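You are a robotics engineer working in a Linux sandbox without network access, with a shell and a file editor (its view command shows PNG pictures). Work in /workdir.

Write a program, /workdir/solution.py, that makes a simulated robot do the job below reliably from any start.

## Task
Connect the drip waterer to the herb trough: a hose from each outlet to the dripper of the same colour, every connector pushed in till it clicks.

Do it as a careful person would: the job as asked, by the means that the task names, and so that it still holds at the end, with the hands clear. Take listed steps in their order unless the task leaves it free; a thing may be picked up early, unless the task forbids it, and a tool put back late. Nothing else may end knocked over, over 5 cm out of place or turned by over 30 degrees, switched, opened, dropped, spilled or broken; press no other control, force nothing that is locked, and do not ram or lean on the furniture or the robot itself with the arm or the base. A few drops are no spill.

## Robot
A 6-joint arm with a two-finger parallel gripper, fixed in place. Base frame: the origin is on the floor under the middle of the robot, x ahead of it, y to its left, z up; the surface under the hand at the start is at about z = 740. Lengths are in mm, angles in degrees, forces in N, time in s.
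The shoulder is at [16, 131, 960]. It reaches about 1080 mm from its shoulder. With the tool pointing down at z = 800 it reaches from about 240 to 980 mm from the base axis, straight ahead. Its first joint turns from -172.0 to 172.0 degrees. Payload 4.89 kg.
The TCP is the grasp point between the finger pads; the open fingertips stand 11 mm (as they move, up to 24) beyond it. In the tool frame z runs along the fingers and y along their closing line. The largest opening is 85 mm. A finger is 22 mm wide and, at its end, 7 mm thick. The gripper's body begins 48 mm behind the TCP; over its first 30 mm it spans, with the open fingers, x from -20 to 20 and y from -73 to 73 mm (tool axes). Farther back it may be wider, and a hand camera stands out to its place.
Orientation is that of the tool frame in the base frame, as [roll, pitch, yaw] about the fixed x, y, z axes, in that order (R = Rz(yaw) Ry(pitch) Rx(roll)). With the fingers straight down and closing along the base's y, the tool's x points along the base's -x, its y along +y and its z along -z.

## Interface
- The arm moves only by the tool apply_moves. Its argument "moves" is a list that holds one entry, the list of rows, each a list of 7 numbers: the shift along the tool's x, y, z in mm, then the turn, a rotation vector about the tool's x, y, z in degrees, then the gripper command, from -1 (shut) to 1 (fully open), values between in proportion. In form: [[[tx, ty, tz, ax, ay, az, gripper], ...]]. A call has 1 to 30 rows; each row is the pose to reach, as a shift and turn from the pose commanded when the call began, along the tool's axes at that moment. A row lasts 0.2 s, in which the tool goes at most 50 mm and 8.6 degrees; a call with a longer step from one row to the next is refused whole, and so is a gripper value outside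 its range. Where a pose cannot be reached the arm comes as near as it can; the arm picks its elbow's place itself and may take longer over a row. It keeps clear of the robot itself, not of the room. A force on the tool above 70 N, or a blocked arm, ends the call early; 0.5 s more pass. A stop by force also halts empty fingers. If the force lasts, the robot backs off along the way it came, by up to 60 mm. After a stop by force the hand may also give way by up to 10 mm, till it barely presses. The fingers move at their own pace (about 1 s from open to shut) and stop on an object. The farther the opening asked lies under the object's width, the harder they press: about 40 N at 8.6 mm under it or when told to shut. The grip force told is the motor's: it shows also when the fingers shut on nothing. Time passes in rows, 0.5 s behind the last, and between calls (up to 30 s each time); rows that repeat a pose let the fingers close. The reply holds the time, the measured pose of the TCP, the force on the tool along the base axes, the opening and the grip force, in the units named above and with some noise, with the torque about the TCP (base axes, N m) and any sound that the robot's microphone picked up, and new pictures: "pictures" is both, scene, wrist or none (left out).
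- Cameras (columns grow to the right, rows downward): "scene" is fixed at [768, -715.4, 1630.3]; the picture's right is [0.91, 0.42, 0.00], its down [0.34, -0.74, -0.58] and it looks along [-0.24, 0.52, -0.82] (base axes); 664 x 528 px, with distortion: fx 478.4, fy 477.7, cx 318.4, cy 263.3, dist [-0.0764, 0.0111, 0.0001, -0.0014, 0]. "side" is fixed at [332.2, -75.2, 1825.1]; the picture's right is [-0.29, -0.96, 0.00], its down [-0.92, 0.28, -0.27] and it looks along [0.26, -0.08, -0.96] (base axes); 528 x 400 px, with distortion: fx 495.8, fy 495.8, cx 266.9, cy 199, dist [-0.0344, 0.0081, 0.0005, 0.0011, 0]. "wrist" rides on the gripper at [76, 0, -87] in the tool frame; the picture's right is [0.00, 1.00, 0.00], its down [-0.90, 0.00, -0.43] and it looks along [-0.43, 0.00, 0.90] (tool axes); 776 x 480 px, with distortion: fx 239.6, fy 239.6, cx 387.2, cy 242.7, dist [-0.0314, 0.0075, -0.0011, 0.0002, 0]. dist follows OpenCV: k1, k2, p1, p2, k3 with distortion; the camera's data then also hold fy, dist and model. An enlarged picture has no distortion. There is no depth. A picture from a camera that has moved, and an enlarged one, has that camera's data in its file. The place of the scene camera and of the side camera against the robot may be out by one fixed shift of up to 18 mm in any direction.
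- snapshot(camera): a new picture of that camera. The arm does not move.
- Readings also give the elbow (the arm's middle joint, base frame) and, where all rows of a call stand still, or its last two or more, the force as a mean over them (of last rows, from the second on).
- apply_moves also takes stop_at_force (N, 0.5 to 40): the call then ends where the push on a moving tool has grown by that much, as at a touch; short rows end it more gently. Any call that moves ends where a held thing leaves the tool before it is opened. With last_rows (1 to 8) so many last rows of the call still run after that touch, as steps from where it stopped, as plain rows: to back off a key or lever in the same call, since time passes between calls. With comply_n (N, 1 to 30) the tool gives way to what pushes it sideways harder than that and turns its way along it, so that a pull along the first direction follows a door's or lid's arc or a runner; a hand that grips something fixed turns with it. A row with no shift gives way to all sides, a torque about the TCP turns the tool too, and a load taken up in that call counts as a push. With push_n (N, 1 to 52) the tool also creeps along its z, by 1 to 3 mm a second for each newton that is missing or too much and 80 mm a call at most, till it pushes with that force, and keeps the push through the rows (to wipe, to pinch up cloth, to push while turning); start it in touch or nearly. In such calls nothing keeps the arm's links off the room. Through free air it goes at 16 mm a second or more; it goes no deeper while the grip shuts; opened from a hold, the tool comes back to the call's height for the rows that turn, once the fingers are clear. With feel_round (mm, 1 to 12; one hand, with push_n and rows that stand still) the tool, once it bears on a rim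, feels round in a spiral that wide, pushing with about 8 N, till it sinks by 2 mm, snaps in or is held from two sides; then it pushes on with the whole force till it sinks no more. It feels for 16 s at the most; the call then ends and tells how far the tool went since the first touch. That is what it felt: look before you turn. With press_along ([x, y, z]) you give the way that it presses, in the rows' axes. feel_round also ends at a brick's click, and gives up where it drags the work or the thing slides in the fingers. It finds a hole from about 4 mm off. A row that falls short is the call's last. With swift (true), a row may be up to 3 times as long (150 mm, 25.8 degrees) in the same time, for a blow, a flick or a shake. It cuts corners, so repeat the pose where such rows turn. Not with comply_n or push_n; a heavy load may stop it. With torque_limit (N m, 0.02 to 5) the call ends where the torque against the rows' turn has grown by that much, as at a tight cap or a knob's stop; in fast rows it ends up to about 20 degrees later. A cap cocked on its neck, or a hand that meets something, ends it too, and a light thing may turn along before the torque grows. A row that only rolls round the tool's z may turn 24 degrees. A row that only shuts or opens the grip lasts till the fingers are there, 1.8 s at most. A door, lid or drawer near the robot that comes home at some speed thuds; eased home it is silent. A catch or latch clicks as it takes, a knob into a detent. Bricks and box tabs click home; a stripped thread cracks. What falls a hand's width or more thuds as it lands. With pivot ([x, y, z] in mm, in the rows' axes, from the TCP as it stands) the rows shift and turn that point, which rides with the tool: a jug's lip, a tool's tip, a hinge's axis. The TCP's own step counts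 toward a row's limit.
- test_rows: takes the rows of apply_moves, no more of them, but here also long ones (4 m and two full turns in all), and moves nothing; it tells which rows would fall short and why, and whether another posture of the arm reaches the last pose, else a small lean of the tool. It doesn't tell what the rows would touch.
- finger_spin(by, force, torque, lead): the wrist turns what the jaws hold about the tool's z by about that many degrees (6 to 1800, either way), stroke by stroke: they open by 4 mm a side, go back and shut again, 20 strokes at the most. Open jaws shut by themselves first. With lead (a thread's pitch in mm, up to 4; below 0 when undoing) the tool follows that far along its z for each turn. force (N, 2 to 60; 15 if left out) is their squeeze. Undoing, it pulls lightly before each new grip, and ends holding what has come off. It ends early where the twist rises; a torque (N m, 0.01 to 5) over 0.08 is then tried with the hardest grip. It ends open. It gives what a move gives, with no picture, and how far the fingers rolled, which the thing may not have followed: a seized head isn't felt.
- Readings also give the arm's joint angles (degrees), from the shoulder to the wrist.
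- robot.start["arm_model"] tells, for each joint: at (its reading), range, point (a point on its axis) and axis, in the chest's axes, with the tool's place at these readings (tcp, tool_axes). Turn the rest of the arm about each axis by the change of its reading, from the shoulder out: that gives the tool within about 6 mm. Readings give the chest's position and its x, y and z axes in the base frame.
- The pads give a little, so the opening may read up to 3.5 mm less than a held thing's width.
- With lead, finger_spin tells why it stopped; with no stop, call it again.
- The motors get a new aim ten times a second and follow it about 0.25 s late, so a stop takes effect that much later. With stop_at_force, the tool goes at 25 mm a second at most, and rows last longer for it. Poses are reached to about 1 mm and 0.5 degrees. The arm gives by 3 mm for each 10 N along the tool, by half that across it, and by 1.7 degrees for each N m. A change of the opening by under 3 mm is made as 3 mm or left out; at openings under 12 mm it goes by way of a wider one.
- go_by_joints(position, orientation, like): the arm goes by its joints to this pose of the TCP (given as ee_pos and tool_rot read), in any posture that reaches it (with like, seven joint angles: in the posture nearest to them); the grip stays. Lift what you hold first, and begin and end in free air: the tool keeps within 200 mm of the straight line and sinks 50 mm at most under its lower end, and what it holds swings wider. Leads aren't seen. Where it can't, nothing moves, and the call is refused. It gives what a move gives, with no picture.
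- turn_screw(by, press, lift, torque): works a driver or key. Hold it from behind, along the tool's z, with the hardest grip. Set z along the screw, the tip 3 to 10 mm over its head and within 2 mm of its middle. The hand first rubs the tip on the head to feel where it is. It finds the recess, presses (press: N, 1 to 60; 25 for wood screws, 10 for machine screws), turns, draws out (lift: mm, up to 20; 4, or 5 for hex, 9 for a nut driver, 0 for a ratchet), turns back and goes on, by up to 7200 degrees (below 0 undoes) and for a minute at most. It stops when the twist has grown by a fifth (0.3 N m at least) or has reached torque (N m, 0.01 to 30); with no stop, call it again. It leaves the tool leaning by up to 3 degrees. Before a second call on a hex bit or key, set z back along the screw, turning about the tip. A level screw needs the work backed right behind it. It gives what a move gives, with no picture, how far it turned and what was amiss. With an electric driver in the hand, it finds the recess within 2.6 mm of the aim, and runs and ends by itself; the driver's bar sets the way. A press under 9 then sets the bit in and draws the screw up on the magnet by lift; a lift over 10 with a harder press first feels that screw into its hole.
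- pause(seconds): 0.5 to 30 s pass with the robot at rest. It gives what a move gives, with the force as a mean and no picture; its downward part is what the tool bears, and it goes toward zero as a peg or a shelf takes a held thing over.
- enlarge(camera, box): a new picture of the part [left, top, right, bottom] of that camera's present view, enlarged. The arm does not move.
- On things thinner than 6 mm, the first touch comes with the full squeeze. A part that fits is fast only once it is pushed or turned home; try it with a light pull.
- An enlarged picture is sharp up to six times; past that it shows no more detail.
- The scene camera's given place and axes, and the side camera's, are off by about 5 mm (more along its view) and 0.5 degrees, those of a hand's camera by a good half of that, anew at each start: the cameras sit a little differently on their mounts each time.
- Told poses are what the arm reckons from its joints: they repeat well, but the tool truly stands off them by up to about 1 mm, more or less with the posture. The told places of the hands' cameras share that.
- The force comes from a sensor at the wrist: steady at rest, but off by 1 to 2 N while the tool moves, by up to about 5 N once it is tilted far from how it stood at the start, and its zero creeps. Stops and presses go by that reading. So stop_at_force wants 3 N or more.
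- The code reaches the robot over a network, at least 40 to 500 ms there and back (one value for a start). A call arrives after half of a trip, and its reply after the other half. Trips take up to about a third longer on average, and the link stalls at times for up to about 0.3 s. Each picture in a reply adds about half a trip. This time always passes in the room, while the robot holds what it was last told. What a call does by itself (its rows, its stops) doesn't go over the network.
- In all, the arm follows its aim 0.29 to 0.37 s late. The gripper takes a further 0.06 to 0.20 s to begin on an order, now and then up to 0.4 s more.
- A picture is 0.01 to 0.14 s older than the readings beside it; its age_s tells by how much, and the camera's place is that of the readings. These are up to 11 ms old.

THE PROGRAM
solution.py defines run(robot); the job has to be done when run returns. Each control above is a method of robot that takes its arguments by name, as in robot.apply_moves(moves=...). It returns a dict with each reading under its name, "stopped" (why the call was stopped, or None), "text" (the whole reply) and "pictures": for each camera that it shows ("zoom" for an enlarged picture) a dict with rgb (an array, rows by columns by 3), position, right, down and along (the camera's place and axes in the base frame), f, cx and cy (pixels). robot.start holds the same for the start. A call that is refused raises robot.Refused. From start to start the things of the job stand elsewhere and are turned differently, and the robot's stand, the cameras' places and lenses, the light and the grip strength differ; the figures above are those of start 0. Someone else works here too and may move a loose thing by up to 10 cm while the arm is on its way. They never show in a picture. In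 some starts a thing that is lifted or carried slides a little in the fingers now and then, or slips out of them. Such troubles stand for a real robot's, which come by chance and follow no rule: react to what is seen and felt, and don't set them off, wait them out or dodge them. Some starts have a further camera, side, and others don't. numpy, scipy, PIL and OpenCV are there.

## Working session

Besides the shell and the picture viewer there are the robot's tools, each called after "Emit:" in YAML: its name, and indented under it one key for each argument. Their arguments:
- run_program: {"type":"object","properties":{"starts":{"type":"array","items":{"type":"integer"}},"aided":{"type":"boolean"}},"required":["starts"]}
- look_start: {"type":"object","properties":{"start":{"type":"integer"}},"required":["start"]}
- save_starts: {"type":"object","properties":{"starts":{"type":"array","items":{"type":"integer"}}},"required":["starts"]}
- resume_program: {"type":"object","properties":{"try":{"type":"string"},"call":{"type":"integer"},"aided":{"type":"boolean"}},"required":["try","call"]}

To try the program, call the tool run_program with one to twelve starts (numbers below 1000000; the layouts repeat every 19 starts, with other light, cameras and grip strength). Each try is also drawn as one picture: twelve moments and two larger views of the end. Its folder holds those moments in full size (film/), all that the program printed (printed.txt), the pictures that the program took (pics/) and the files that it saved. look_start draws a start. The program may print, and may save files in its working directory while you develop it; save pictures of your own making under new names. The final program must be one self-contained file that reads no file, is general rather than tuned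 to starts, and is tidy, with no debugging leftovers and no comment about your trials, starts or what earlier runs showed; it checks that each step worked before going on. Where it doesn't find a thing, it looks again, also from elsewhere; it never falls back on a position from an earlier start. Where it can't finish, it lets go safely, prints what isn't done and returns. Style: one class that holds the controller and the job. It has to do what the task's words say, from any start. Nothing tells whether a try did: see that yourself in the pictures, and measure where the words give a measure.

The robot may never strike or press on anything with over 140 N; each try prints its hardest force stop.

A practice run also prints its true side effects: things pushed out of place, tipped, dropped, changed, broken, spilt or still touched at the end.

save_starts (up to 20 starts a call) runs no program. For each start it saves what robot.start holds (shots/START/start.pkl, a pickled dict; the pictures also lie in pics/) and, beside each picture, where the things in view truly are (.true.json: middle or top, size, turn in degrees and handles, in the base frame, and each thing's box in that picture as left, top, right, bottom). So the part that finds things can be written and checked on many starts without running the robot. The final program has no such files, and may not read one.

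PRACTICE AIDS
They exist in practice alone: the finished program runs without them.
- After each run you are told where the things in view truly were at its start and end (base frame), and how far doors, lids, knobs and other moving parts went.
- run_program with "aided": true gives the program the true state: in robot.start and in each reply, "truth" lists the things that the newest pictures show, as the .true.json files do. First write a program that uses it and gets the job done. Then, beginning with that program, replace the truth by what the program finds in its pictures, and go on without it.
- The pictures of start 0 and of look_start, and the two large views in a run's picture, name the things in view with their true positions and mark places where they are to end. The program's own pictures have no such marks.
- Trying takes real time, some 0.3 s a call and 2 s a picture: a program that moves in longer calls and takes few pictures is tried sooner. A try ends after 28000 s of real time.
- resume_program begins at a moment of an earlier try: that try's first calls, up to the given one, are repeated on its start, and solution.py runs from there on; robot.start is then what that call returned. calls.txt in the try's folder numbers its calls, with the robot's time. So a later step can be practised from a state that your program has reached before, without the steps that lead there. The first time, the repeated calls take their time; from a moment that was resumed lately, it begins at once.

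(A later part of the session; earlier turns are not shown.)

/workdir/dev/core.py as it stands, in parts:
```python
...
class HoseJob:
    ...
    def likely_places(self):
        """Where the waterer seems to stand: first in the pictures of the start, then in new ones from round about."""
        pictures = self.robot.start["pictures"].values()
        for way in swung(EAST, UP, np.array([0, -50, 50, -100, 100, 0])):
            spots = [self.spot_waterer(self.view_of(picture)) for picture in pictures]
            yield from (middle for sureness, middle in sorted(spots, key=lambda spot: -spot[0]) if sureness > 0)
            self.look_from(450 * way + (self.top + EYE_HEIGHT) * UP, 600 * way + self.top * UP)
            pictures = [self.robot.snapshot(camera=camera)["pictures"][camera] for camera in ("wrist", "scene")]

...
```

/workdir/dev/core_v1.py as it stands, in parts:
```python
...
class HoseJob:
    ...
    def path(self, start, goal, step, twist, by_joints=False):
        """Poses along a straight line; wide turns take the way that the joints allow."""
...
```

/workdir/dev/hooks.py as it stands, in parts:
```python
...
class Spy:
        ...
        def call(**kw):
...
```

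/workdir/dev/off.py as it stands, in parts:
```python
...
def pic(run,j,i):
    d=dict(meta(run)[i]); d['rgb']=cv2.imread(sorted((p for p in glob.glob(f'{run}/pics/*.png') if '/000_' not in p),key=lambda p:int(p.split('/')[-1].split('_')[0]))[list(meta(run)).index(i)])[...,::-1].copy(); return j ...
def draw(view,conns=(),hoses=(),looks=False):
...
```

Emit:
run_program:
  starts: [100,101,102,103,104,105,106,107,108,109]

```text
start 100: the program ran to its end; ended at 3055 s after 1716 calls; force stops 0; side effects: none; picture: runs/016_start100/film.png
truly, at the start (base frame, mm): drip hose middle [668.0, -405.0, 754.0]; hose connector middle [602.0, -305.0, 757.0], turned -137.0 degrees; hose connector middle [573.0, -332.0, 757.0], turned -137.0 degrees; drip hose middle [609.0, -460.0, 754.0]; hose connector middle [543.0, -359.0, 757.0], turned -137.0 degrees; hose connector middle [514.0, -386.0, 757.0], turned -137.0 degrees; drip hose middle [550.0, -514.0, 754.0]; hose connector middle [485.0, -414.0, 757.0], turned -137.0 degrees; hose connector middle [455.0, -441.0, 757.0], turned -137.0 degrees; drip hose middle [209.0, -829.0, 754.0]; hose connector middle [143.0, -729.0, 757.0], turned -137.0 degrees; hose connector middle [114.0, -756.0, 757.0], turned -137.0 degrees; drip hose middle [143.0, -891.0, 754.0]; hose connector middle [77.0, -790.0, 757.0], turned -137.0 degrees; hose connector middle [48.0, -817.0, 757.0], turned -137.0 degrees; drip waterer middle [325.0, -601.0, 792.0], turned -137.0 degrees
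truly, at the end (base frame, mm): drip hose middle [437.0, -614.0, 956.0]; hose connector middle [485.0, -672.0, 847.0], turned 168.0 degrees; hose connector middle [383.0, -550.0, 844.0], turned -138.0 degrees; drip hose middle [412.0, -663.0, 921.0]; hose connector middle [326.0, -606.0, 845.0], turned -3.0 degrees; hose connector middle [537.0, -625.0, 847.0], turned -132.0 degrees; drip hose middle [339.0, -673.0, 914.0]; hose connector middle [383.0, -767.0, 847.0], turned 159.0 degrees; hose connector middle [355.0, -578.0, 845.0], turned -176.0 degrees; drip hose middle [333.0, -723.0, 921.0]; hose connector middle [332.0, -814.0, 847.0], turned -137.0 degrees; hose connector middle [297.0, -634.0, 845.0], turned -132.0 degrees; drip hose middle [291.0, -899.0, 754.0]; hose connector middle [258.0, -788.0, 758.0], turned -150.0 degrees; hose connector middle [240.0, -791.0, 757.0], turned -163.0 degrees; drip waterer middle [326.0, -606.0, 792.0], turned -135.0 degrees
Purple hose: a connector is no longer where it was seen; looking again.
Purple hose: a connector was lost or stopped on its way; looking again.
Purple hose: a loose end had to be laid in a better place; looking again.
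Purple hose: a loose end had to be laid in a better place; looking again.
Green hose: the fingers met something beside a hose; looking again.
Green hose: the free end of a hose was not found; looking again.
Green hose: the free end of a hose was not found; looking again.
Green hose: a loose end had to be laid in a better place; looking again.
Purple hose: a loose end had to be laid in a better place; looking again.
Purple hose: the fingers met something beside a hose; looking again.
Purple hose: a loose end had to be laid in a better place; looking again.
Purple hose: the fingers met something beside a hose; looking again.
Green hose: a connector has turned too far in the fingers; looking again.
Not done: the purple outlet has no hose.
Not done: the purple dripper has no hose.
The blue hose has clicked in at both ends, but was not seen all along.
The green hose has clicked in at both ends.
The yellow hose has clicked in at both ends.
The red hose has clicked in at both ends.

start 101: the program ran to its end; ended at 1275 s after 666 calls; force stops 0; side effects: none; picture: runs/016_start101/film.png
truly, at the start (base frame, mm): drip hose middle [611.0, 348.0, 754.0]; hose connector middle [492.0, 362.0, 757.0], turned -87.0 degrees; hose connector middle [494.0, 322.0, 757.0], turned -88.0 degrees; drip hose middle [614.0, 268.0, 754.0]; hose connector middle [495.0, 282.0, 757.0], turned -87.0 degrees; hose connector middle [497.0, 242.0, 757.0], turned -88.0 degrees; drip hose middle [618.0, 188.0, 754.0]; hose connector middle [499.0, 203.0, 757.0], turned -87.0 degrees; hose connector middle [501.0, 163.0, 757.0], turned -88.0 degrees; drip hose middle [638.0, -277.0, 754.0]; hose connector middle [519.0, -262.0, 757.0], turned -87.0 degrees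; hose connector middle [521.0, -302.0, 757.0], turned -88.0 degrees; drip hose middle [642.0, -367.0, 754.0]; hose connector middle [523.0, -352.0, 757.0], turned -87.0 degrees; hose connector middle [525.0, -392.0, 757.0], turned -88.0 degrees
truly, at the end (base frame, mm): drip hose middle [620.0, 36.0, 956.0]; hose connector middle [697.0, 36.0, 847.0], turned -156.0 degrees; hose connector middle [536.0, 39.0, 845.0], turned -90.0 degrees; drip hose middle [637.0, 10.0, 939.0]; hose connector middle [540.0, -41.0, 844.0], turned -66.0 degrees; hose connector middle [694.0, 106.0, 847.0], turned -88.0 degrees; drip hose middle [609.0, -93.0, 934.0]; hose connector middle [703.0, -104.0, 847.0], turned -153.0 degrees; hose connector middle [538.0, -2.0, 845.0], turned -127.0 degrees; drip hose middle [624.0, -134.0, 949.0]; hose connector middle [706.0, -173.0, 847.0], turned -91.0 degrees; hose connector middle [542.0, -81.0, 845.0], turned -90.0 degrees; drip hose middle [606.0, -23.0, 909.0]; hose connector middle [543.0, -121.0, 845.0], turned -88.0 degrees; hose connector middle [700.0, -34.0, 847.0], turned -96.0 degrees; herb trough middle [724.0, -33.0, 822.0], turned -88.0 degrees
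The red hose has clicked in at both ends.
The yellow hose has clicked in at both ends.
The green hose has clicked in at both ends.
The blue hose has clicked in at both ends.
The purple hose has clicked in at both ends.

start 102: the program ran to its end; ended at 1564 s after 826 calls; force stops 0; side effects: none; picture: runs/016_start102/film.png
truly, at the start (base frame, mm): drip hose middle [483.0, 441.0, 754.0]; hose connector middle [365.0, 460.0, 757.0], turned -90.0 degrees; hose connector middle [365.0, 420.0, 757.0], turned -90.0 degrees; drip hose middle [483.0, 361.0, 754.0]; hose connector middle [365.0, 380.0, 757.0], turned -90.0 degrees; hose connector middle [365.0, 340.0, 757.0], turned -90.0 degrees; drip hose middle [484.0, 281.0, 754.0]; hose connector middle [365.0, 300.0, 757.0], turned -90.0 degrees; hose connector middle [366.0, 260.0, 757.0], turned -90.0 degrees; drip hose middle [486.0, -184.0, 754.0]; hose connector middle [367.0, -165.0, 757.0], turned -90.0 degrees; hose connector middle [367.0, -205.0, 757.0], turned -90.0 degrees; drip hose middle [486.0, -274.0, 754.0]; hose connector middle [368.0, -255.0, 757.0], turned -90.0 degrees; hose connector middle [368.0, -295.0, 757.0], turned -90.0 degrees; drip waterer middle [396.0, 55.0, 792.0], turned -90.0 degrees
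truly, at the end (base frame, mm): drip hose middle [478.0, 130.0, 957.0]; hose connector middle [557.0, 126.0, 847.0], turned -126.0 degrees; hose connector middle [397.0, 135.0, 845.0], turned -136.0 degrees; drip hose middle [481.0, 122.0, 948.0]; hose connector middle [397.0, 55.0, 845.0], turned -12.0 degrees; hose connector middle [557.0, 196.0, 847.0], turned -90.0 degrees; drip hose middle [486.0, 58.0, 946.0]; hose connector middle [558.0, -14.0, 847.0], turned -152.0 degrees; hose connector middle [397.0, 95.0, 845.0], turned 135.0 degrees; drip hose middle [504.0, 7.0, 867.0]; hose connector middle [558.0, -83.0, 847.0], turned -89.0 degrees; hose connector middle [397.0, 14.0, 845.0], turned -71.0 degrees; drip hose middle [513.0, 3.0, 870.0]; hose connector middle [398.0, -25.0, 845.0], turned -45.0 degrees; hose connector middle [558.0, 56.0, 847.0], turned -153.0 degrees; herb trough middle [582.0, 56.0, 822.0], turned -90.0 degrees
Yellow hose: a connector was lost or stopped on its way; looking again.
Purple hose: a connector is no longer where it was seen; looking again.
The red hose has clicked in at both ends.
The yellow hose has clicked in at both ends.
The green hose has clicked in at both ends.
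The blue hose has clicked in at both ends.
The purple hose has clicked in at both ends.

start 103: the program ran to its end; ended at 1328 s after 696 calls; force stops 0; side effects: none; picture: runs/016_start103/film.png
truly, at the start (base frame, mm): drip hose middle [326.0, 668.0, 754.0]; hose connector middle [232.0, 594.0, 757.0], turned -42.0 degrees; hose connector middle [262.0, 567.0, 757.0], turned -42.0 degrees; drip hose middle [386.0, 615.0, 754.0]; hose connector middle [291.0, 540.0, 757.0], turned -42.0 degrees; hose connector middle [321.0, 514.0, 757.0], turned -42.0 degrees; drip hose middle [445.0, 561.0, 754.0]; hose connector middle [351.0, 487.0, 757.0], turned -42.0 degrees; hose connector middle [380.0, 460.0, 757.0], turned -42.0 degrees; drip hose middle [789.0, 248.0, 754.0]; hose connector middle [695.0, 174.0, 757.0], turned -42.0 degrees; hose connector middle [724.0, 147.0, 757.0], turned -42.0 degrees; drip hose middle [856.0, 188.0, 754.0]; hose connector middle [761.0, 114.0, 757.0], turned -42.0 degrees; hose connector middle [791.0, 87.0, 757.0], turned -42.0 degrees
truly, at the end (base frame, mm): drip hose middle [558.0, 452.0, 956.0]; hose connector middle [608.0, 510.0, 847.0], turned -111.0 degrees; hose connector middle [493.0, 398.0, 845.0], turned -45.0 degrees; drip hose middle [588.0, 451.0, 936.0]; hose connector middle [552.0, 344.0, 845.0], turned -29.0 degrees; hose connector middle [557.0, 557.0, 847.0], turned -46.0 degrees; drip hose middle [593.0, 428.0, 914.0]; hose connector middle [711.0, 416.0, 847.0], turned -107.0 degrees; hose connector middle [523.0, 371.0, 845.0], turned -100.0 degrees; drip hose middle [643.0, 383.0, 912.0]; hose connector middle [763.0, 369.0, 847.0], turned -44.0 degrees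; hose connector middle [582.0, 318.0, 845.0], turned -74.0 degrees; drip hose middle [628.0, 431.0, 894.0]; hose connector middle [612.0, 292.0, 845.0], turned -41.0 degrees; hose connector middle [660.0, 463.0, 847.0], turned -49.0 degrees; drip waterer middle [552.0, 344.0, 792.0], turned -42.0 degrees
The red hose has clicked in at both ends.
The yellow hose has clicked in at both ends.
The green hose has clicked in at both ends.
The blue hose has clicked in at both ends.
The purple hose has clicked in at both ends.

start 104: the program ran to its end; ended at 1560 s after 868 calls; force stops 0; side effects: none; picture: runs/016_start104/film.png
truly, at the start (base frame, mm): drip hose middle [642.0, -373.0, 754.0]; hose connector middle [581.0, -270.0, 757.0], turned -140.0 degrees; hose connector middle [551.0, -295.0, 757.0], turned -140.0 degrees; drip hose middle [581.0, -424.0, 754.0]; hose connector middle [520.0, -321.0, 757.0], turned -140.0 degrees; hose connector middle [490.0, -347.0, 757.0], turned -140.0 degrees; drip hose middle [520.0, -476.0, 754.0]; hose connector middle [459.0, -373.0, 757.0], turned -140.0 degrees; hose connector middle [429.0, -399.0, 757.0], turned -140.0 degrees; drip hose middle [165.0, -776.0, 754.0]; hose connector middle [104.0, -673.0, 757.0], turned -140.0 degrees; hose connector middle [74.0, -699.0, 757.0], turned -140.0 degrees; drip hose middle [96.0, -834.0, 754.0]; hose connector middle [35.0, -731.0, 757.0], turned -140.0 degrees; hose connector middle [5.0, -757.0, 757.0], turned -140.0 degrees; drip waterer middle [291.0, -554.0, 792.0], turned -140.0 degrees
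truly, at the end (base frame, mm): drip hose middle [396.0, -576.0, 956.0]; hose connector middle [449.0, -631.0, 847.0], turned 147.0 degrees; hose connector middle [352.0, -503.0, 845.0], turned -151.0 degrees; drip hose middle [397.0, -571.0, 947.0]; hose connector middle [292.0, -554.0, 845.0], turned -102.0 degrees; hose connector middle [502.0, -586.0, 847.0], turned -148.0 degrees; drip hose middle [319.0, -633.0, 951.0]; hose connector middle [342.0, -721.0, 847.0], turned 162.0 degrees; hose connector middle [322.0, -529.0, 845.0], turned 170.0 degrees; drip hose middle [275.0, -676.0, 951.0]; hose connector middle [288.0, -766.0, 847.0], turned -151.0 degrees; hose connector middle [261.0, -580.0, 845.0], turned -156.0 degrees; drip hose middle [347.0, -594.0, 914.0]; hose connector middle [231.0, -605.0, 845.0], turned -148.0 degrees; hose connector middle [395.0, -677.0, 847.0], turned -145.0 degrees; drip waterer middle [291.0, -554.0, 792.0], turned -140.0 degrees
Purple hose: a loose end had to be laid in a better place; looking again.
Purple hose: a loose end had to be laid in a better place; looking again.
The purple hose has clicked in at both ends.
The blue hose has clicked in at both ends.
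The green hose has clicked in at both ends.
The yellow hose has clicked in at both ends.
The red hose has clicked in at both ends.

start 105: the program ran to its end; ended at 1527 s after 757 calls; force stops 0; side effects: none; picture: runs/016_start105/film.png
truly, at the start (base frame, mm): drip hose middle [608.0, 222.0, 754.0]; hose connector middle [490.0, 239.0, 757.0], turned -89.0 degrees; hose connector middle [491.0, 199.0, 757.0], turned -89.0 degrees; drip hose middle [610.0, 142.0, 754.0]; hose connector middle [492.0, 159.0, 757.0], turned -89.0 degrees; hose connector middle [492.0, 119.0, 757.0], turned -89.0 degrees; drip hose middle [612.0, 62.0, 754.0]; hose connector middle [493.0, 79.0, 757.0], turned -89.0 degrees; hose connector middle [494.0, 39.0, 757.0], turned -89.0 degrees; drip hose middle [622.0, -403.0, 754.0]; hose connector middle [504.0, -386.0, 757.0], turned -89.0 degrees; hose connector middle [505.0, -426.0, 757.0], turned -89.0 degrees; drip hose middle [624.0, -493.0, 754.0]; hose connector middle [506.0, -476.0, 757.0], turned -89.0 degrees; hose connector middle [507.0, -516.0, 757.0], turned -89.0 degrees; drip waterer middle [528.0, -165.0, 792.0], turned -89.0 degrees
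truly, at the end (base frame, mm): drip hose middle [610.0, -89.0, 957.0]; hose connector middle [688.0, -92.0, 847.0], turned -154.0 degrees; hose connector middle [527.0, -86.0, 845.0], turned -105.0 degrees; drip hose middle [625.0, -115.0, 940.0]; hose connector middle [529.0, -165.0, 845.0], turned -93.0 degrees; hose connector middle [686.0, -22.0, 847.0], turned -90.0 degrees; drip hose middle [607.0, -201.0, 947.0]; hose connector middle [691.0, -231.0, 847.0], turned -152.0 degrees; hose connector middle [529.0, -126.0, 845.0], turned -130.0 degrees; drip hose middle [615.0, -254.0, 950.0]; hose connector middle [692.0, -301.0, 847.0], turned -91.0 degrees; hose connector middle [531.0, -206.0, 845.0], turned -112.0 degrees; drip hose middle [598.0, -148.0, 911.0]; hose connector middle [531.0, -245.0, 845.0], turned -87.0 degrees; hose connector middle [689.0, -162.0, 847.0], turned -111.0 degrees
Purple hose: a connector is no longer where it was seen; looking again.
The purple hose has clicked in at both ends.
The blue hose has clicked in at both ends.
The green hose has clicked in at both ends.
The yellow hose has clicked in at both ends.
The red hose has clicked in at both ends.

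start 106: the program ran to its end; ended at 1549 s after 786 calls; force stops 0; side effects: none; picture: runs/016_start106/film.png
truly, at the start (base frame, mm): drip hose middle [806.0, 242.0, 754.0]; hose connector middle [688.0, 266.0, 757.0], turned -92.0 degrees; hose connector middle [687.0, 226.0, 757.0], turned -92.0 degrees; drip hose middle [803.0, 162.0, 754.0]; hose connector middle [685.0, 186.0, 757.0], turned -92.0 degrees; hose connector middle [684.0, 146.0, 757.0], turned -92.0 degrees; drip hose middle [800.0, 82.0, 754.0]; hose connector middle [683.0, 106.0, 757.0], turned -92.0 degrees; hose connector middle [681.0, 66.0, 757.0], turned -92.0 degrees; drip hose middle [783.0, -383.0, 754.0]; hose connector middle [666.0, -358.0, 757.0], turned -92.0 degrees; hose connector middle [664.0, -398.0, 757.0], turned -92.0 degrees; drip hose middle [780.0, -472.0, 754.0]; hose connector middle [663.0, -448.0, 757.0], turned -92.0 degrees; hose connector middle [661.0, -488.0, 757.0], turned -92.0 degrees
truly, at the end (base frame, mm): drip hose middle [788.0, -87.0, 951.0]; hose connector middle [866.0, -76.0, 847.0], turned -154.0 degrees; hose connector middle [707.0, -60.0, 845.0], turned -91.0 degrees; drip hose middle [793.0, -81.0, 947.0]; hose connector middle [704.0, -140.0, 845.0], turned -49.0 degrees; hose connector middle [869.0, -6.0, 847.0], turned -104.0 degrees; drip hose middle [779.0, -179.0, 949.0]; hose connector middle [861.0, -215.0, 847.0], turned -153.0 degrees; hose connector middle [706.0, -101.0, 845.0], turned -143.0 degrees; drip hose middle [780.0, -242.0, 950.0]; hose connector middle [859.0, -285.0, 847.0], turned -108.0 degrees; hose connector middle [703.0, -180.0, 845.0], turned -106.0 degrees; drip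 hose middle [774.0, -127.0, 914.0]; hose connector middle [701.0, -220.0, 845.0], turned -103.0 degrees; hose connector middle [864.0, -146.0, 847.0], turned -110.0 degrees; drip waterer middle [704.0, -140.0, 792.0], turned -92.0 degrees
Purple hose: a connector has turned too far in the fingers; looking again.
The red hose has clicked in at both ends.
The yellow hose has clicked in at both ends.
The green hose has clicked in at both ends.
The blue hose has clicked in at both ends.
The purple hose has clicked in at both ends.

start 107: the program ran to its end; ended at 1214 s after 668 calls; force stops 0; side effects: none; picture: runs/016_start107/film.png
truly, at the start (base frame, mm): drip hose middle [645.0, 482.0, 754.0]; hose connector middle [527.0, 500.0, 757.0], turned -89.0 degrees; hose connector middle [527.0, 460.0, 757.0], turned -89.0 degrees; drip hose middle [647.0, 402.0, 754.0]; hose connector middle [528.0, 420.0, 757.0], turned -89.0 degrees; hose connector middle [529.0, 380.0, 757.0], turned -89.0 degrees; drip hose middle [648.0, 322.0, 754.0]; hose connector middle [530.0, 340.0, 757.0], turned -89.0 degrees; hose connector middle [531.0, 300.0, 757.0], turned -89.0 degrees; drip hose middle [658.0, -142.0, 754.0]; hose connector middle [539.0, -125.0, 757.0], turned -89.0 degrees; hose connector middle [540.0, -165.0, 757.0], turned -89.0 degrees; drip hose middle [659.0, -232.0, 754.0]; hose connector middle [541.0, -215.0, 757.0], turned -89.0 degrees; hose connector middle [542.0, -255.0, 757.0], turned -89.0 degrees; drip waterer middle [564.0, 96.0, 792.0], turned -89.0 degrees
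truly, at the end (base frame, mm): drip hose middle [646.0, 170.0, 957.0]; hose connector middle [724.0, 169.0, 847.0], turned -161.0 degrees; hose connector middle [563.0, 175.0, 845.0], turned -92.0 degrees; drip hose middle [658.0, 151.0, 943.0]; hose connector middle [564.0, 96.0, 845.0], turned -88.0 degrees; hose connector middle [723.0, 239.0, 847.0], turned -90.0 degrees; drip hose middle [655.0, 89.0, 941.0]; hose connector middle [727.0, 29.0, 847.0], turned -151.0 degrees; hose connector middle [564.0, 135.0, 845.0], turned -170.0 degrees; drip hose middle [647.0, 3.0, 950.0]; hose connector middle [728.0, -41.0, 847.0], turned -92.0 degrees; hose connector middle [566.0, 55.0, 845.0], turned -95.0 degrees; drip hose middle [634.0, 112.0, 912.0]; hose connector middle [566.0, 16.0, 845.0], turned -87.0 degrees; hose connector middle [726.0, 99.0, 847.0], turned -102.0 degrees; herb trough middle [750.0, 99.0, 822.0], turned -89.0 degrees
The red hose has clicked in at both ends.
The yellow hose has clicked in at both ends.
The green hose has clicked in at both ends.
The blue hose has clicked in at both ends.
The purple hose has clicked in at both ends.

start 108: the program ran to its end; ended at 4279 s after 2604 calls; force stops 0; side effects: none; picture: runs/016_start108/film.png
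truly, at the start (base frame, mm): drip hose middle [745.0, 153.0, 754.0]; hose connector middle [626.0, 164.0, 757.0], turned -86.0 degrees; hose connector middle [629.0, 124.0, 757.0], turned -86.0 degrees; drip hose middle [751.0, 74.0, 754.0]; hose connector middle [632.0, 84.0, 757.0], turned -86.0 degrees; hose connector middle [635.0, 44.0, 757.0], turned -86.0 degrees; drip hose middle [757.0, -6.0, 754.0]; hose connector middle [638.0, 5.0, 757.0], turned -86.0 degrees; hose connector middle [641.0, -35.0, 757.0], turned -86.0 degrees; drip hose middle [794.0, -470.0, 754.0]; hose connector middle [674.0, -459.0, 757.0], turned -86.0 degrees; hose connector middle [677.0, -499.0, 757.0], turned -86.0 degrees; drip hose middle [801.0, -560.0, 754.0]; hose connector middle [681.0, -549.0, 757.0], turned -86.0 degrees; hose connector middle [684.0, -589.0, 757.0], turned -86.0 degrees
truly, at the end (base frame, mm): drip hose middle [766.0, -115.0, 940.0]; hose connector middle [842.0, -155.0, 847.0], turned -139.0 degrees; hose connector middle [683.0, -159.0, 845.0], turned -94.0 degrees; drip hose middle [820.0, -307.0, 891.0]; hose connector middle [701.0, -318.0, 846.0], turned -80.0 degrees; hose connector middle [848.0, -225.0, 847.0], turned -13.0 degrees; drip hose middle [758.0, -308.0, 888.0]; hose connector middle [853.0, -294.0, 847.0], turned -157.0 degrees; hose connector middle [688.0, -200.0, 845.0], turned -122.0 degrees; drip hose middle [764.0, -373.0, 849.0]; hose connector middle [858.0, -363.0, 848.0], turned -101.0 degrees; hose connector middle [696.0, -280.0, 845.0], turned -89.0 degrees; drip hose middle [799.0, -208.0, 858.0]; hose connector middle [692.0, -239.0, 845.0], turned -119.0 degrees; hose connector middle [892.0, -323.0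, 814.0], turned 31.0 degrees; drip waterer middle [692.0, -239.0, 792.0], turned -84.0 degrees
Purple hose: a loose end had to be laid in a better place; looking again.
Purple hose: a loose end had to be laid in a better place; looking again.
Purple hose: a loose end had to be laid in a better place; looking again.
Purple hose: the fingers missed a connector; looking again.
Green hose: a connector has turned too far in the fingers; looking again.
Green hose: no loose hose was found; looking again.
Green hose: a loose end had to be laid in a better place; looking again.
Green hose: the free end of a hose was not found; looking again.
Purple hose: a connector is no longer where it was seen; looking again.
Purple hose: a loose end had to be laid in a better place; looking again.
Green hose: a connector is no longer where it was seen; looking again.
Green hose: no loose end lies where it can be taken; looking again.
Green hose: no loose end lies where it can be taken; looking again.
Green hose: a loose end had to be laid in a better place; looking again.
The red hose has clicked in at both ends.
The yellow hose has clicked in at both ends.
Not done: the green dripper has no hose.
The blue hose has clicked in at both ends, but was not seen all along.
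The purple hose has clicked in at both ends.

start 109: the program ran to its end; ended at 1325 s after 688 calls; force stops 0; side effects: none; picture: runs/016_start109/film.png
truly, at the start (base frame, mm): drip hose middle [367.0, 609.0, 754.0]; hose connector middle [270.0, 539.0, 757.0], turned -45.0 degrees; hose connector middle [298.0, 511.0, 757.0], turned -45.0 degrees; drip hose middle [424.0, 553.0, 754.0]; hose connector middle [327.0, 483.0, 757.0], turned -45.0 degrees; hose connector middle [355.0, 455.0, 757.0], turned -45.0 degrees; drip hose middle [481.0, 497.0, 754.0]; hose connector middle [384.0, 427.0, 757.0], turned -45.0 degrees; hose connector middle [412.0, 399.0, 757.0], turned -45.0 degrees; drip hose middle [812.0, 171.0, 754.0]; hose connector middle [715.0, 100.0, 757.0], turned -45.0 degrees; hose connector middle [743.0, 72.0, 757.0], turned -45.0 degrees; drip hose middle [876.0, 107.0, 754.0]; hose connector middle [779.0, 37.0, 757.0], turned -45.0 degrees; hose connector middle [807.0, 9.0, 757.0], turned -45.0 degrees; drip waterer middle [579.0, 276.0, 792.0], turned -45.0 degrees
truly, at the end (base frame, mm): drip hose middle [587.0, 386.0, 957.0]; hose connector middle [642.0, 440.0, 847.0], turned -118.0 degrees; hose connector middle [523.0, 333.0, 845.0], turned -47.0 degrees; drip hose middle [611.0, 380.0, 942.0]; hose connector middle [579.0, 276.0, 845.0], turned -21.0 degrees; hose connector middle [592.0, 489.0, 847.0], turned -44.0 degrees; drip hose middle [658.0, 310.0, 949.0]; hose connector middle [741.0, 341.0, 847.0], turned -106.0 degrees; hose connector middle [552.0, 305.0, 845.0], turned -98.0 degrees; drip hose middle [703.0, 270.0, 950.0]; hose connector middle [791.0, 292.0, 847.0],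 turned -45.0 degrees; hose connector middle [608.0, 248.0, 845.0], turned -64.0 degrees; drip hose middle [617.0, 338.0, 911.0]; hose connector middle [636.0, 220.0, 845.0], turned -42.0 degrees; hose connector middle [692.0, 391.0, 847.0], turned -50.0 degrees; herb trough middle [709.0, 408.0, 822.0], turned -45.0 degrees
The red hose has clicked in at both ends.
The yellow hose has clicked in at both ends.
The green hose has clicked in at both ends.
The blue hose has clicked in at both ends.
The purple hose has clicked in at both ends.
```

View /workdir/runs/016_start100/film.png

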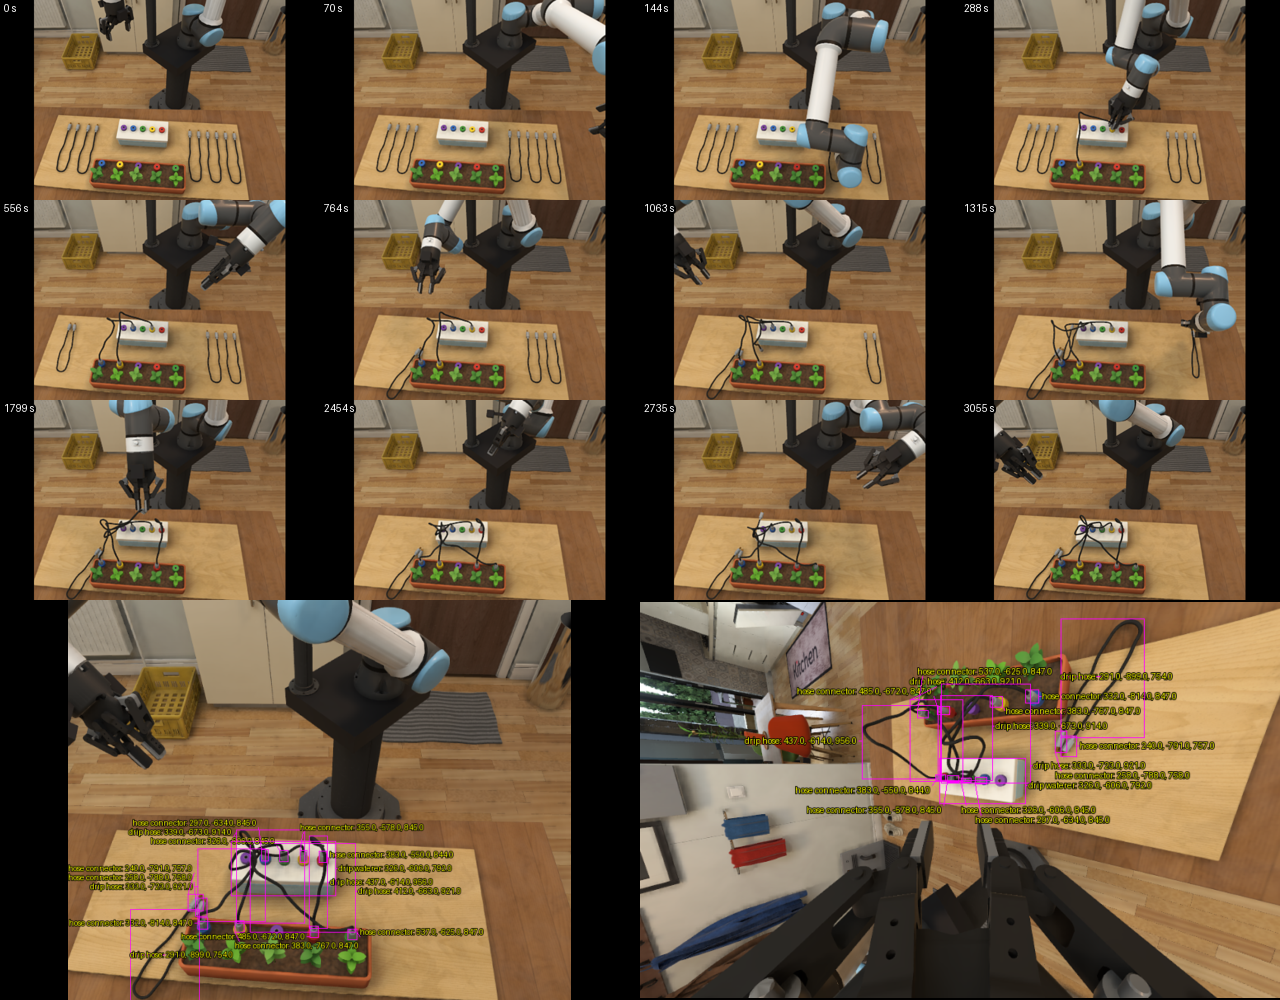

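```bash
cd /workdir; ls runs/016_start100 runs/016_start100/film | head -40; ls runs/016_start100/pics | wc -l; head -c 1500 runs/016_start100/calls.txt; cat dev/lg.sh; cat dev/t14.py; cat dev/mont.py
```

```text
runs/016_start100:
calls.txt
film
film.png
pics
printed.txt
solution.py

runs/016_start100/film:
00_0s.png
01_70s.png
02_144s.png
03_288s.png
04_556s.png
05_764s.png
06_1063s.png
07_1315s.png
08_1799s.png
09_2454s.png
10_2735s.png
11_3055s.png
1052
1 1.5 s apply_moves
2 4.6 s apply_moves
3 5.7 s apply_moves
4 5.8 s enlarge
5 7.0 s apply_moves
6 10.0 s apply_moves
7 11.1 s apply_moves
8 11.2 s enlarge
9 12.2 s apply_moves
10 15.3 s apply_moves
11 16.4 s apply_moves
12 16.5 s enlarge
13 17.6 s apply_moves
14 22.3 s apply_moves
15 23.4 s apply_moves
16 23.5 s enlarge
17 24.5 s apply_moves
18 28.4 s apply_moves
19 29.6 s apply_moves
20 29.6 s enlarge
21 31.0 s apply_moves
22 34.1 s apply_moves
23 35.2 s apply_moves
24 35.3 s enlarge
25 36.8 s apply_moves
26 38.5 s apply_moves
27 39.6 s apply_moves
28 39.7 s enlarge
29 43.1 s apply_moves
30 45.4 s apply_moves
31 46.5 s apply_moves
32 46.6 s enlarge
33 46.8 s enlarge
34 47.8 s apply_moves
35 50.6 s apply_moves
36 52.5 s apply_moves
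37 52.6 s enlarge
38 52.8 s enlarge
39 53.8 s apply_moves
40 57.9 s apply_moves
41 59.0 s apply_moves
42 59.1 s enlarge
43 59.3 s enlarge
44 60.6 s apply_moves
45 63.9 s apply_moves
46 65.0 s apply_moves
47 65.1 s enlarge
48 65.2 s enlarge
49 66.3 s apply_moves
50 69.7 s apply_moves
51 71.6 s apply_moves
52 71.7 s enlarge
53 71.9 s enlarge
54 82.2 s apply_moves
55 85.7 s apply_moves
56 86.8 s apply_moves
57 86.9 s enlarge
58 87.1 s enlarge
59 88.1 s apply_moves
60 89.8 s apply_moves
61 90.9 s apply_moves
62 91.0 s enlarge
63 91.2 s enlarge
64 92.2 s apply_moves
65 95.3 s apply_moves
66 96.4 s apply_moves
67 96.5 s enlarge
68 96.7 s enlarge
69 97.7 s apply_moves
70 102.8 s apply_moves
71 105.7 s apply_moves
72 106.8 s apply_moves
73 106.9 s enlarge
# lg.sh run [from] [to]
grep -v '^ ' $1/log.txt | grep -v ' survey \| cands ' | sed -n "${2:-1},${3:-999}p" | cut -c1-${W:-210}
exec(open('/workdir/dev/off.py').read())
run,n=sys.argv[1:3]; run='runs/'+run
j,kw=load(run,n+'_survey'); k=int(sys.argv[3]) if len(sys.argv)>3 else -1
vs=[pic(run,j,i) for i in kw['views'][k]]
show([draw(v,hoses=list(j.hoses.values()) if len(sys.argv)>4 else []) for v in vs],3,1500)
import sys,cv2,numpy as np,glob
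def mont(files,out,cols=3,w=520,h=340):
    ims=[]
    for f in files:
        im=cv2.imread(f); s=min(w/im.shape[1],h/im.shape[0]); im=cv2.resize(im,None,fx=s,fy=s,interpolation=cv2.INTER_AREA)
        o=np.zeros((h,w,3),np.uint8); o[:im.shape[0],:im.shape[1]]=im[:h,:w]
        cv2.putText(o,f.split('/')[-1][:-4],(3,14),0,.45,(0,255,255),1); ims.append(o)
    while len(ims)%cols: ims.append(ims[0]*0)
    cv2.imwrite(out,np.vstack([np.hstack(ims[i:i+cols]) for i in range(0,len(ims),cols)]))
if __name__=='__main__':
    cols=int(sys.argv[1]); w=1500//cols
    mont(sys.argv[2:],'/tmp/m.png',cols,w,int(w*.66))
```

```bash
cd /workdir; R=runs/016_start100; ls $R/pics | grep png | head -5; cat $R/pics/$(ls $R/pics | grep json | sed -n 30p); echo; awk '$2>380 && $2<800' $R/calls.txt | awk '{printf "%s:%s%s ", $1, int($2), ($4=="enlarge"?"E":"")}'
```

```text
000_scene.png
000_side.png
000_wrist.png
005_zoom.png
010_zoom.png
{"position": [100.9, -462.3, 1115.6], "right": [0.9999, 0.0032, 0.0122], "down": [-0.0089, -0.4976, 0.8674], "along": [0.0088, -0.8674, -0.4976], "f": 899.5, "cx": 388.9, "cy": 512.6, "age_s": 0.02}
208:380 209:381 210:383 211:384 212:386 213:389 214:390 215:390E 216:390E 217:393 218:394 219:395 220:396 221:398 222:399 223:400 224:402 225:403 226:404 227:405 228:407 229:413 230:420 231:424 232:425 233:427 234:428 235:428E 236:428E 237:429 238:431 239:432 240:432E 241:433E 242:434 243:436 244:437 245:437E 246:437E 247:438 248:444 249:445 250:446 251:446E 252:446E 253:447 254:451 255:452 256:452E 257:452E 258:460 259:465 260:467 261:468 262:469 263:474 264:475 265:475E 266:479 267:481 268:481E 269:497 270:499 271:500 272:501 273:501E 274:501E 275:504 276:505 277:507 278:508 279:510 280:511 281:513 282:513E 283:515 284:516 285:518 286:519 287:520 288:522 289:523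 290:524 291:526 292:527 293:528 294:530 295:535 296:542 297:545 298:546 299:548 300:549 301:549E 302:549E 303:550 304:553 305:554 306:554E 307:555E 308:556 309:559 310:561 311:561E 312:561E 313:562 314:565 315:566 316:566E 317:566E 318:567 319:570 320:571 321:572E 322:572E 323:583 324:586 325:588 326:592 327:593 328:594 329:595E 330:596 331:597 332:603 333:607 334:608 335:612 336:613 337:613E 338:613E 339:614 340:617 341:619 342:619E 343:620E 344:621 345:624 346:625 347:625E 348:625E 349:626 350:629 351:630 352:630E 353:630E 354:631 355:636 356:637 357:638 358:639E 359:639E 360:645 361:648 362:650 363:650E 364:650E 365:651 366:655 367:656 368:656E 369:657E 370:658 371:660 372:661 373:661E 374:661E 375:662 376:664 377:665 378:665E 379:666E 380:667 381:671 382:672 383:672E 384:672E 385:678 386:682 387:683 388:683E 389:683E 390:684 391:686 392:687 393:688E 394:688E 395:689 396:691 397:693 398:693E 399:693E 400:694 401:696 402:697 403:697E 404:697E 405:698 406:702 407:703 408:703E 409:703E 410:711 411:713 412:715 413:720 414:721 415:722 416:722E 417:726 418:728 419:728E 420:741 421:743 422:746 423:751 424:754 425:755 426:757 427:762 428:763 429:764 430:767 431:768 432:768E 433:768E 434:769 435:772 436:773 437:773E 438:773E 439:774 440:777 441:778 442:778E 443:778E 444:779 445:782 446:784 447:784E 448:784E 449:785 450:790 451:794 452:795 453:795E 454:795E 
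```

```bash
cd /workdir; cat > dev/pc.py <<'E'
# pc.py run cols call...   -> montage of the program's pictures at these calls
import sys,glob,cv2,numpy as np,os
run='/workdir/runs/'+sys.argv[1]; cols=int(sys.argv[2])
calls=[l.split() for l in open(run+'/calls.txt')]
E=[(int(c[0]),float(c[1])) for c in calls if c[3] in('enlarge','snapshot')]
fs=sorted((f for f in glob.glob(run+'/pics/*.png') if not os.path.basename(f).startswith('000')),key=lambda f:int(os.path.basename(f).split('_')[0]))
assert len(fs)==len(E),(len(fs),len(E))
M={c:(f,t) for (c,t),f in zip(E,fs)}
w=1500//cols;h=int(w*.64);ims=[]
for c in map(int,sys.argv[3:]):
    c=min(M,key=lambda k:abs(k-c)); im=cv2.imread(M[c][0]); s=min(w/im.shape[1],h/im.shape[0]); im=cv2.resize(im,None,fx=s,fy=s,interpolation=cv2.INTER_AREA)
    o=np.zeros((h,w,3),np.uint8); o[:im.shape[0],:im.shape[1]]=im[:h,:w]; cv2.putText(o,f'#{c} {M[c][1]:.0f}s',(3,16),0,.55,(0,255,255),2); ims.append(o)
while len(ims)%cols: ims.append(ims[0]*0)
cv2.imwrite('/tmp/m.png',np.vstack([np.hstack(ims[i:i+cols]) for i in range(0,len(ims),cols)]))
E
python3 dev/pc.py 016_start100 3 235 251 265 268 273 301 316 329 342 363 383 416
```

```text
(no output)
```

View /tmp/m.png

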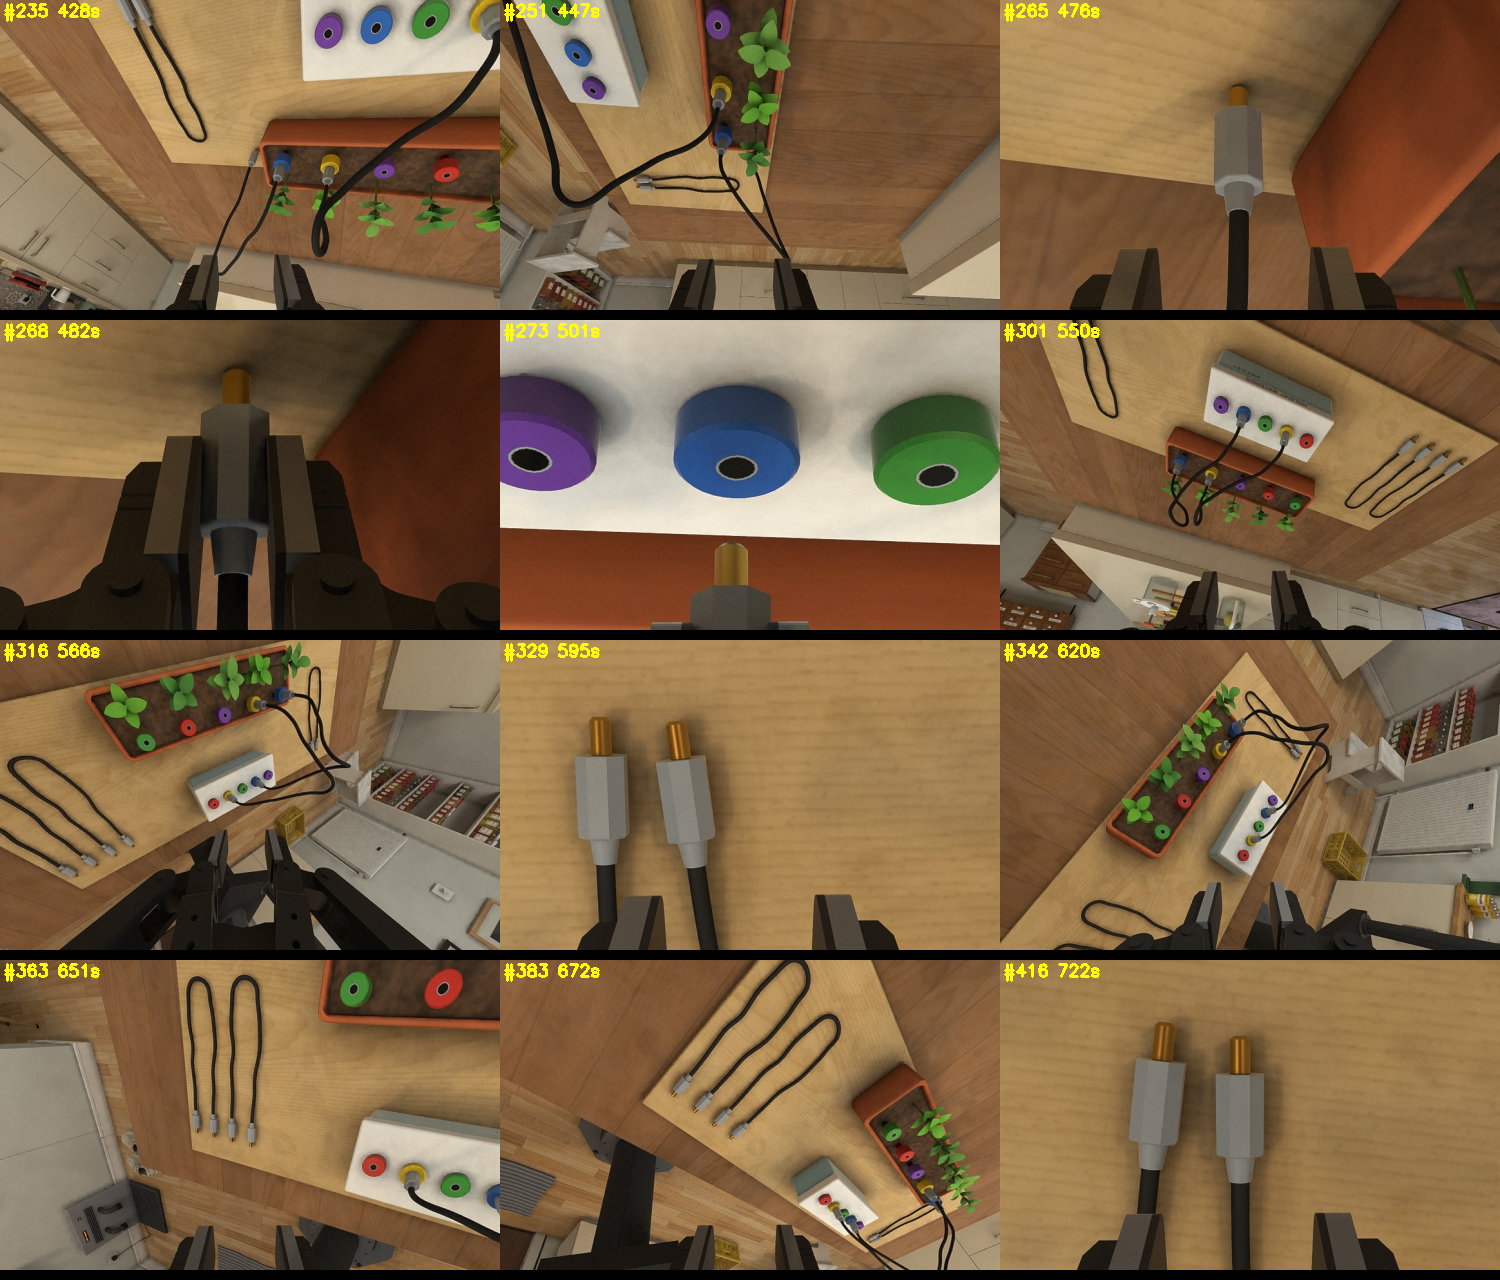

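```bash
cd /workdir; R=runs/016_start100; awk '$2>795 && $2<1500' $R/calls.txt | awk '{if($4=="enlarge")printf "%s:%s ", $1, int($2)}'; python3 dev/pc.py 016_start100 3 419 432 437 442 447 453 470 480 490 500 520 540
```

```text
453:795 454:795 458:804 459:804 463:810 464:810 468:814 469:814 473:820 474:820 478:827 479:827 483:840 484:840 488:846 489:846 494:855 495:856 499:861 500:861 504:865 505:865 509:871 510:871 514:875 515:875 519:880 520:880 524:887 525:887 529:892 530:893 537:921 540:927 551:968 552:968 571:1005 572:1005 576:1010 577:1010 581:1016 582:1016 586:1022 587:1022 592:1033 593:1033 597:1041 598:1042 602:1047 603:1047 607:1052 608:1052 612:1056 613:1056 617:1062 618:1062 638:1133 639:1134 643:1140 644:1140 648:1145 649:1146 653:1150 654:1150 659:1161 660:1161 664:1171 665:1171 669:1178 670:1178 674:1183 675:1183 679:1188 680:1188 684:1194 685:1194 704:1251 705:1251 709:1256 710:1256 714:1261 715:1262 719:1267 720:1267 724:1272 725:1272 732:1304 735:1310 746:1341 747:1341 766:1378 767:1379 771:1384 772:1384 776:1388 777:1388 781:1395 782:1395 787:1404 788:1404 795:1423 798:1429 804:1446 805:1446 824:1483 825:1483 829:1489 830:1489 834:1493 835:1493 839:1498 840:1498 
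```

View /tmp/m.png

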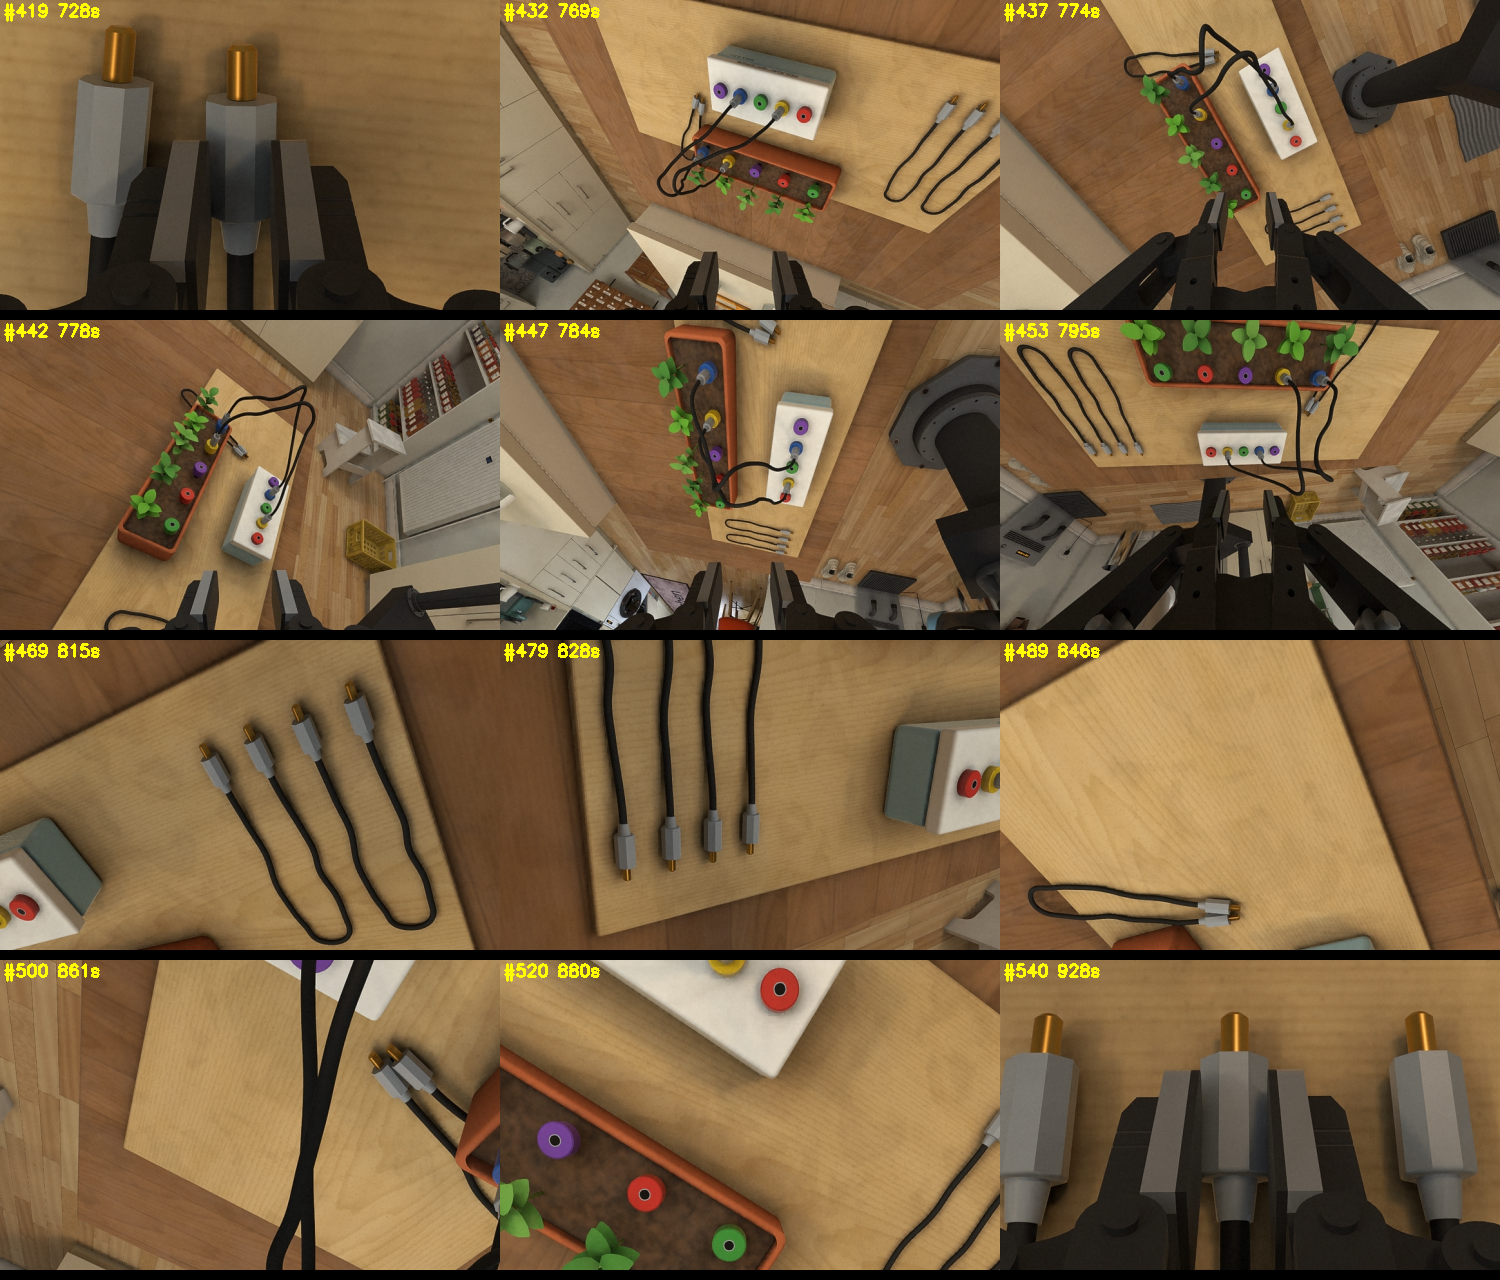

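```bash
cd /workdir; sed -n 416,430p runs/016_start100/calls.txt; cat > solution.py <<'E'
def run(robot):
    print(robot.start["text"])
E
```

```text
416 722.2 s enlarge
417 726.0 s apply_moves
418 728.1 s apply_moves
419 728.2 s enlarge
420 741.5 s apply_moves
421 743.6 s apply_moves
422 746.1 s apply_moves
423 751.2 s apply_moves
424 754.2 s apply_moves
425 755.3 s apply_moves
426 757.4 s apply_moves
427 762.6 s apply_moves
428 763.5 s apply_moves
429 764.5 s apply_moves
430 767.4 s apply_moves
```

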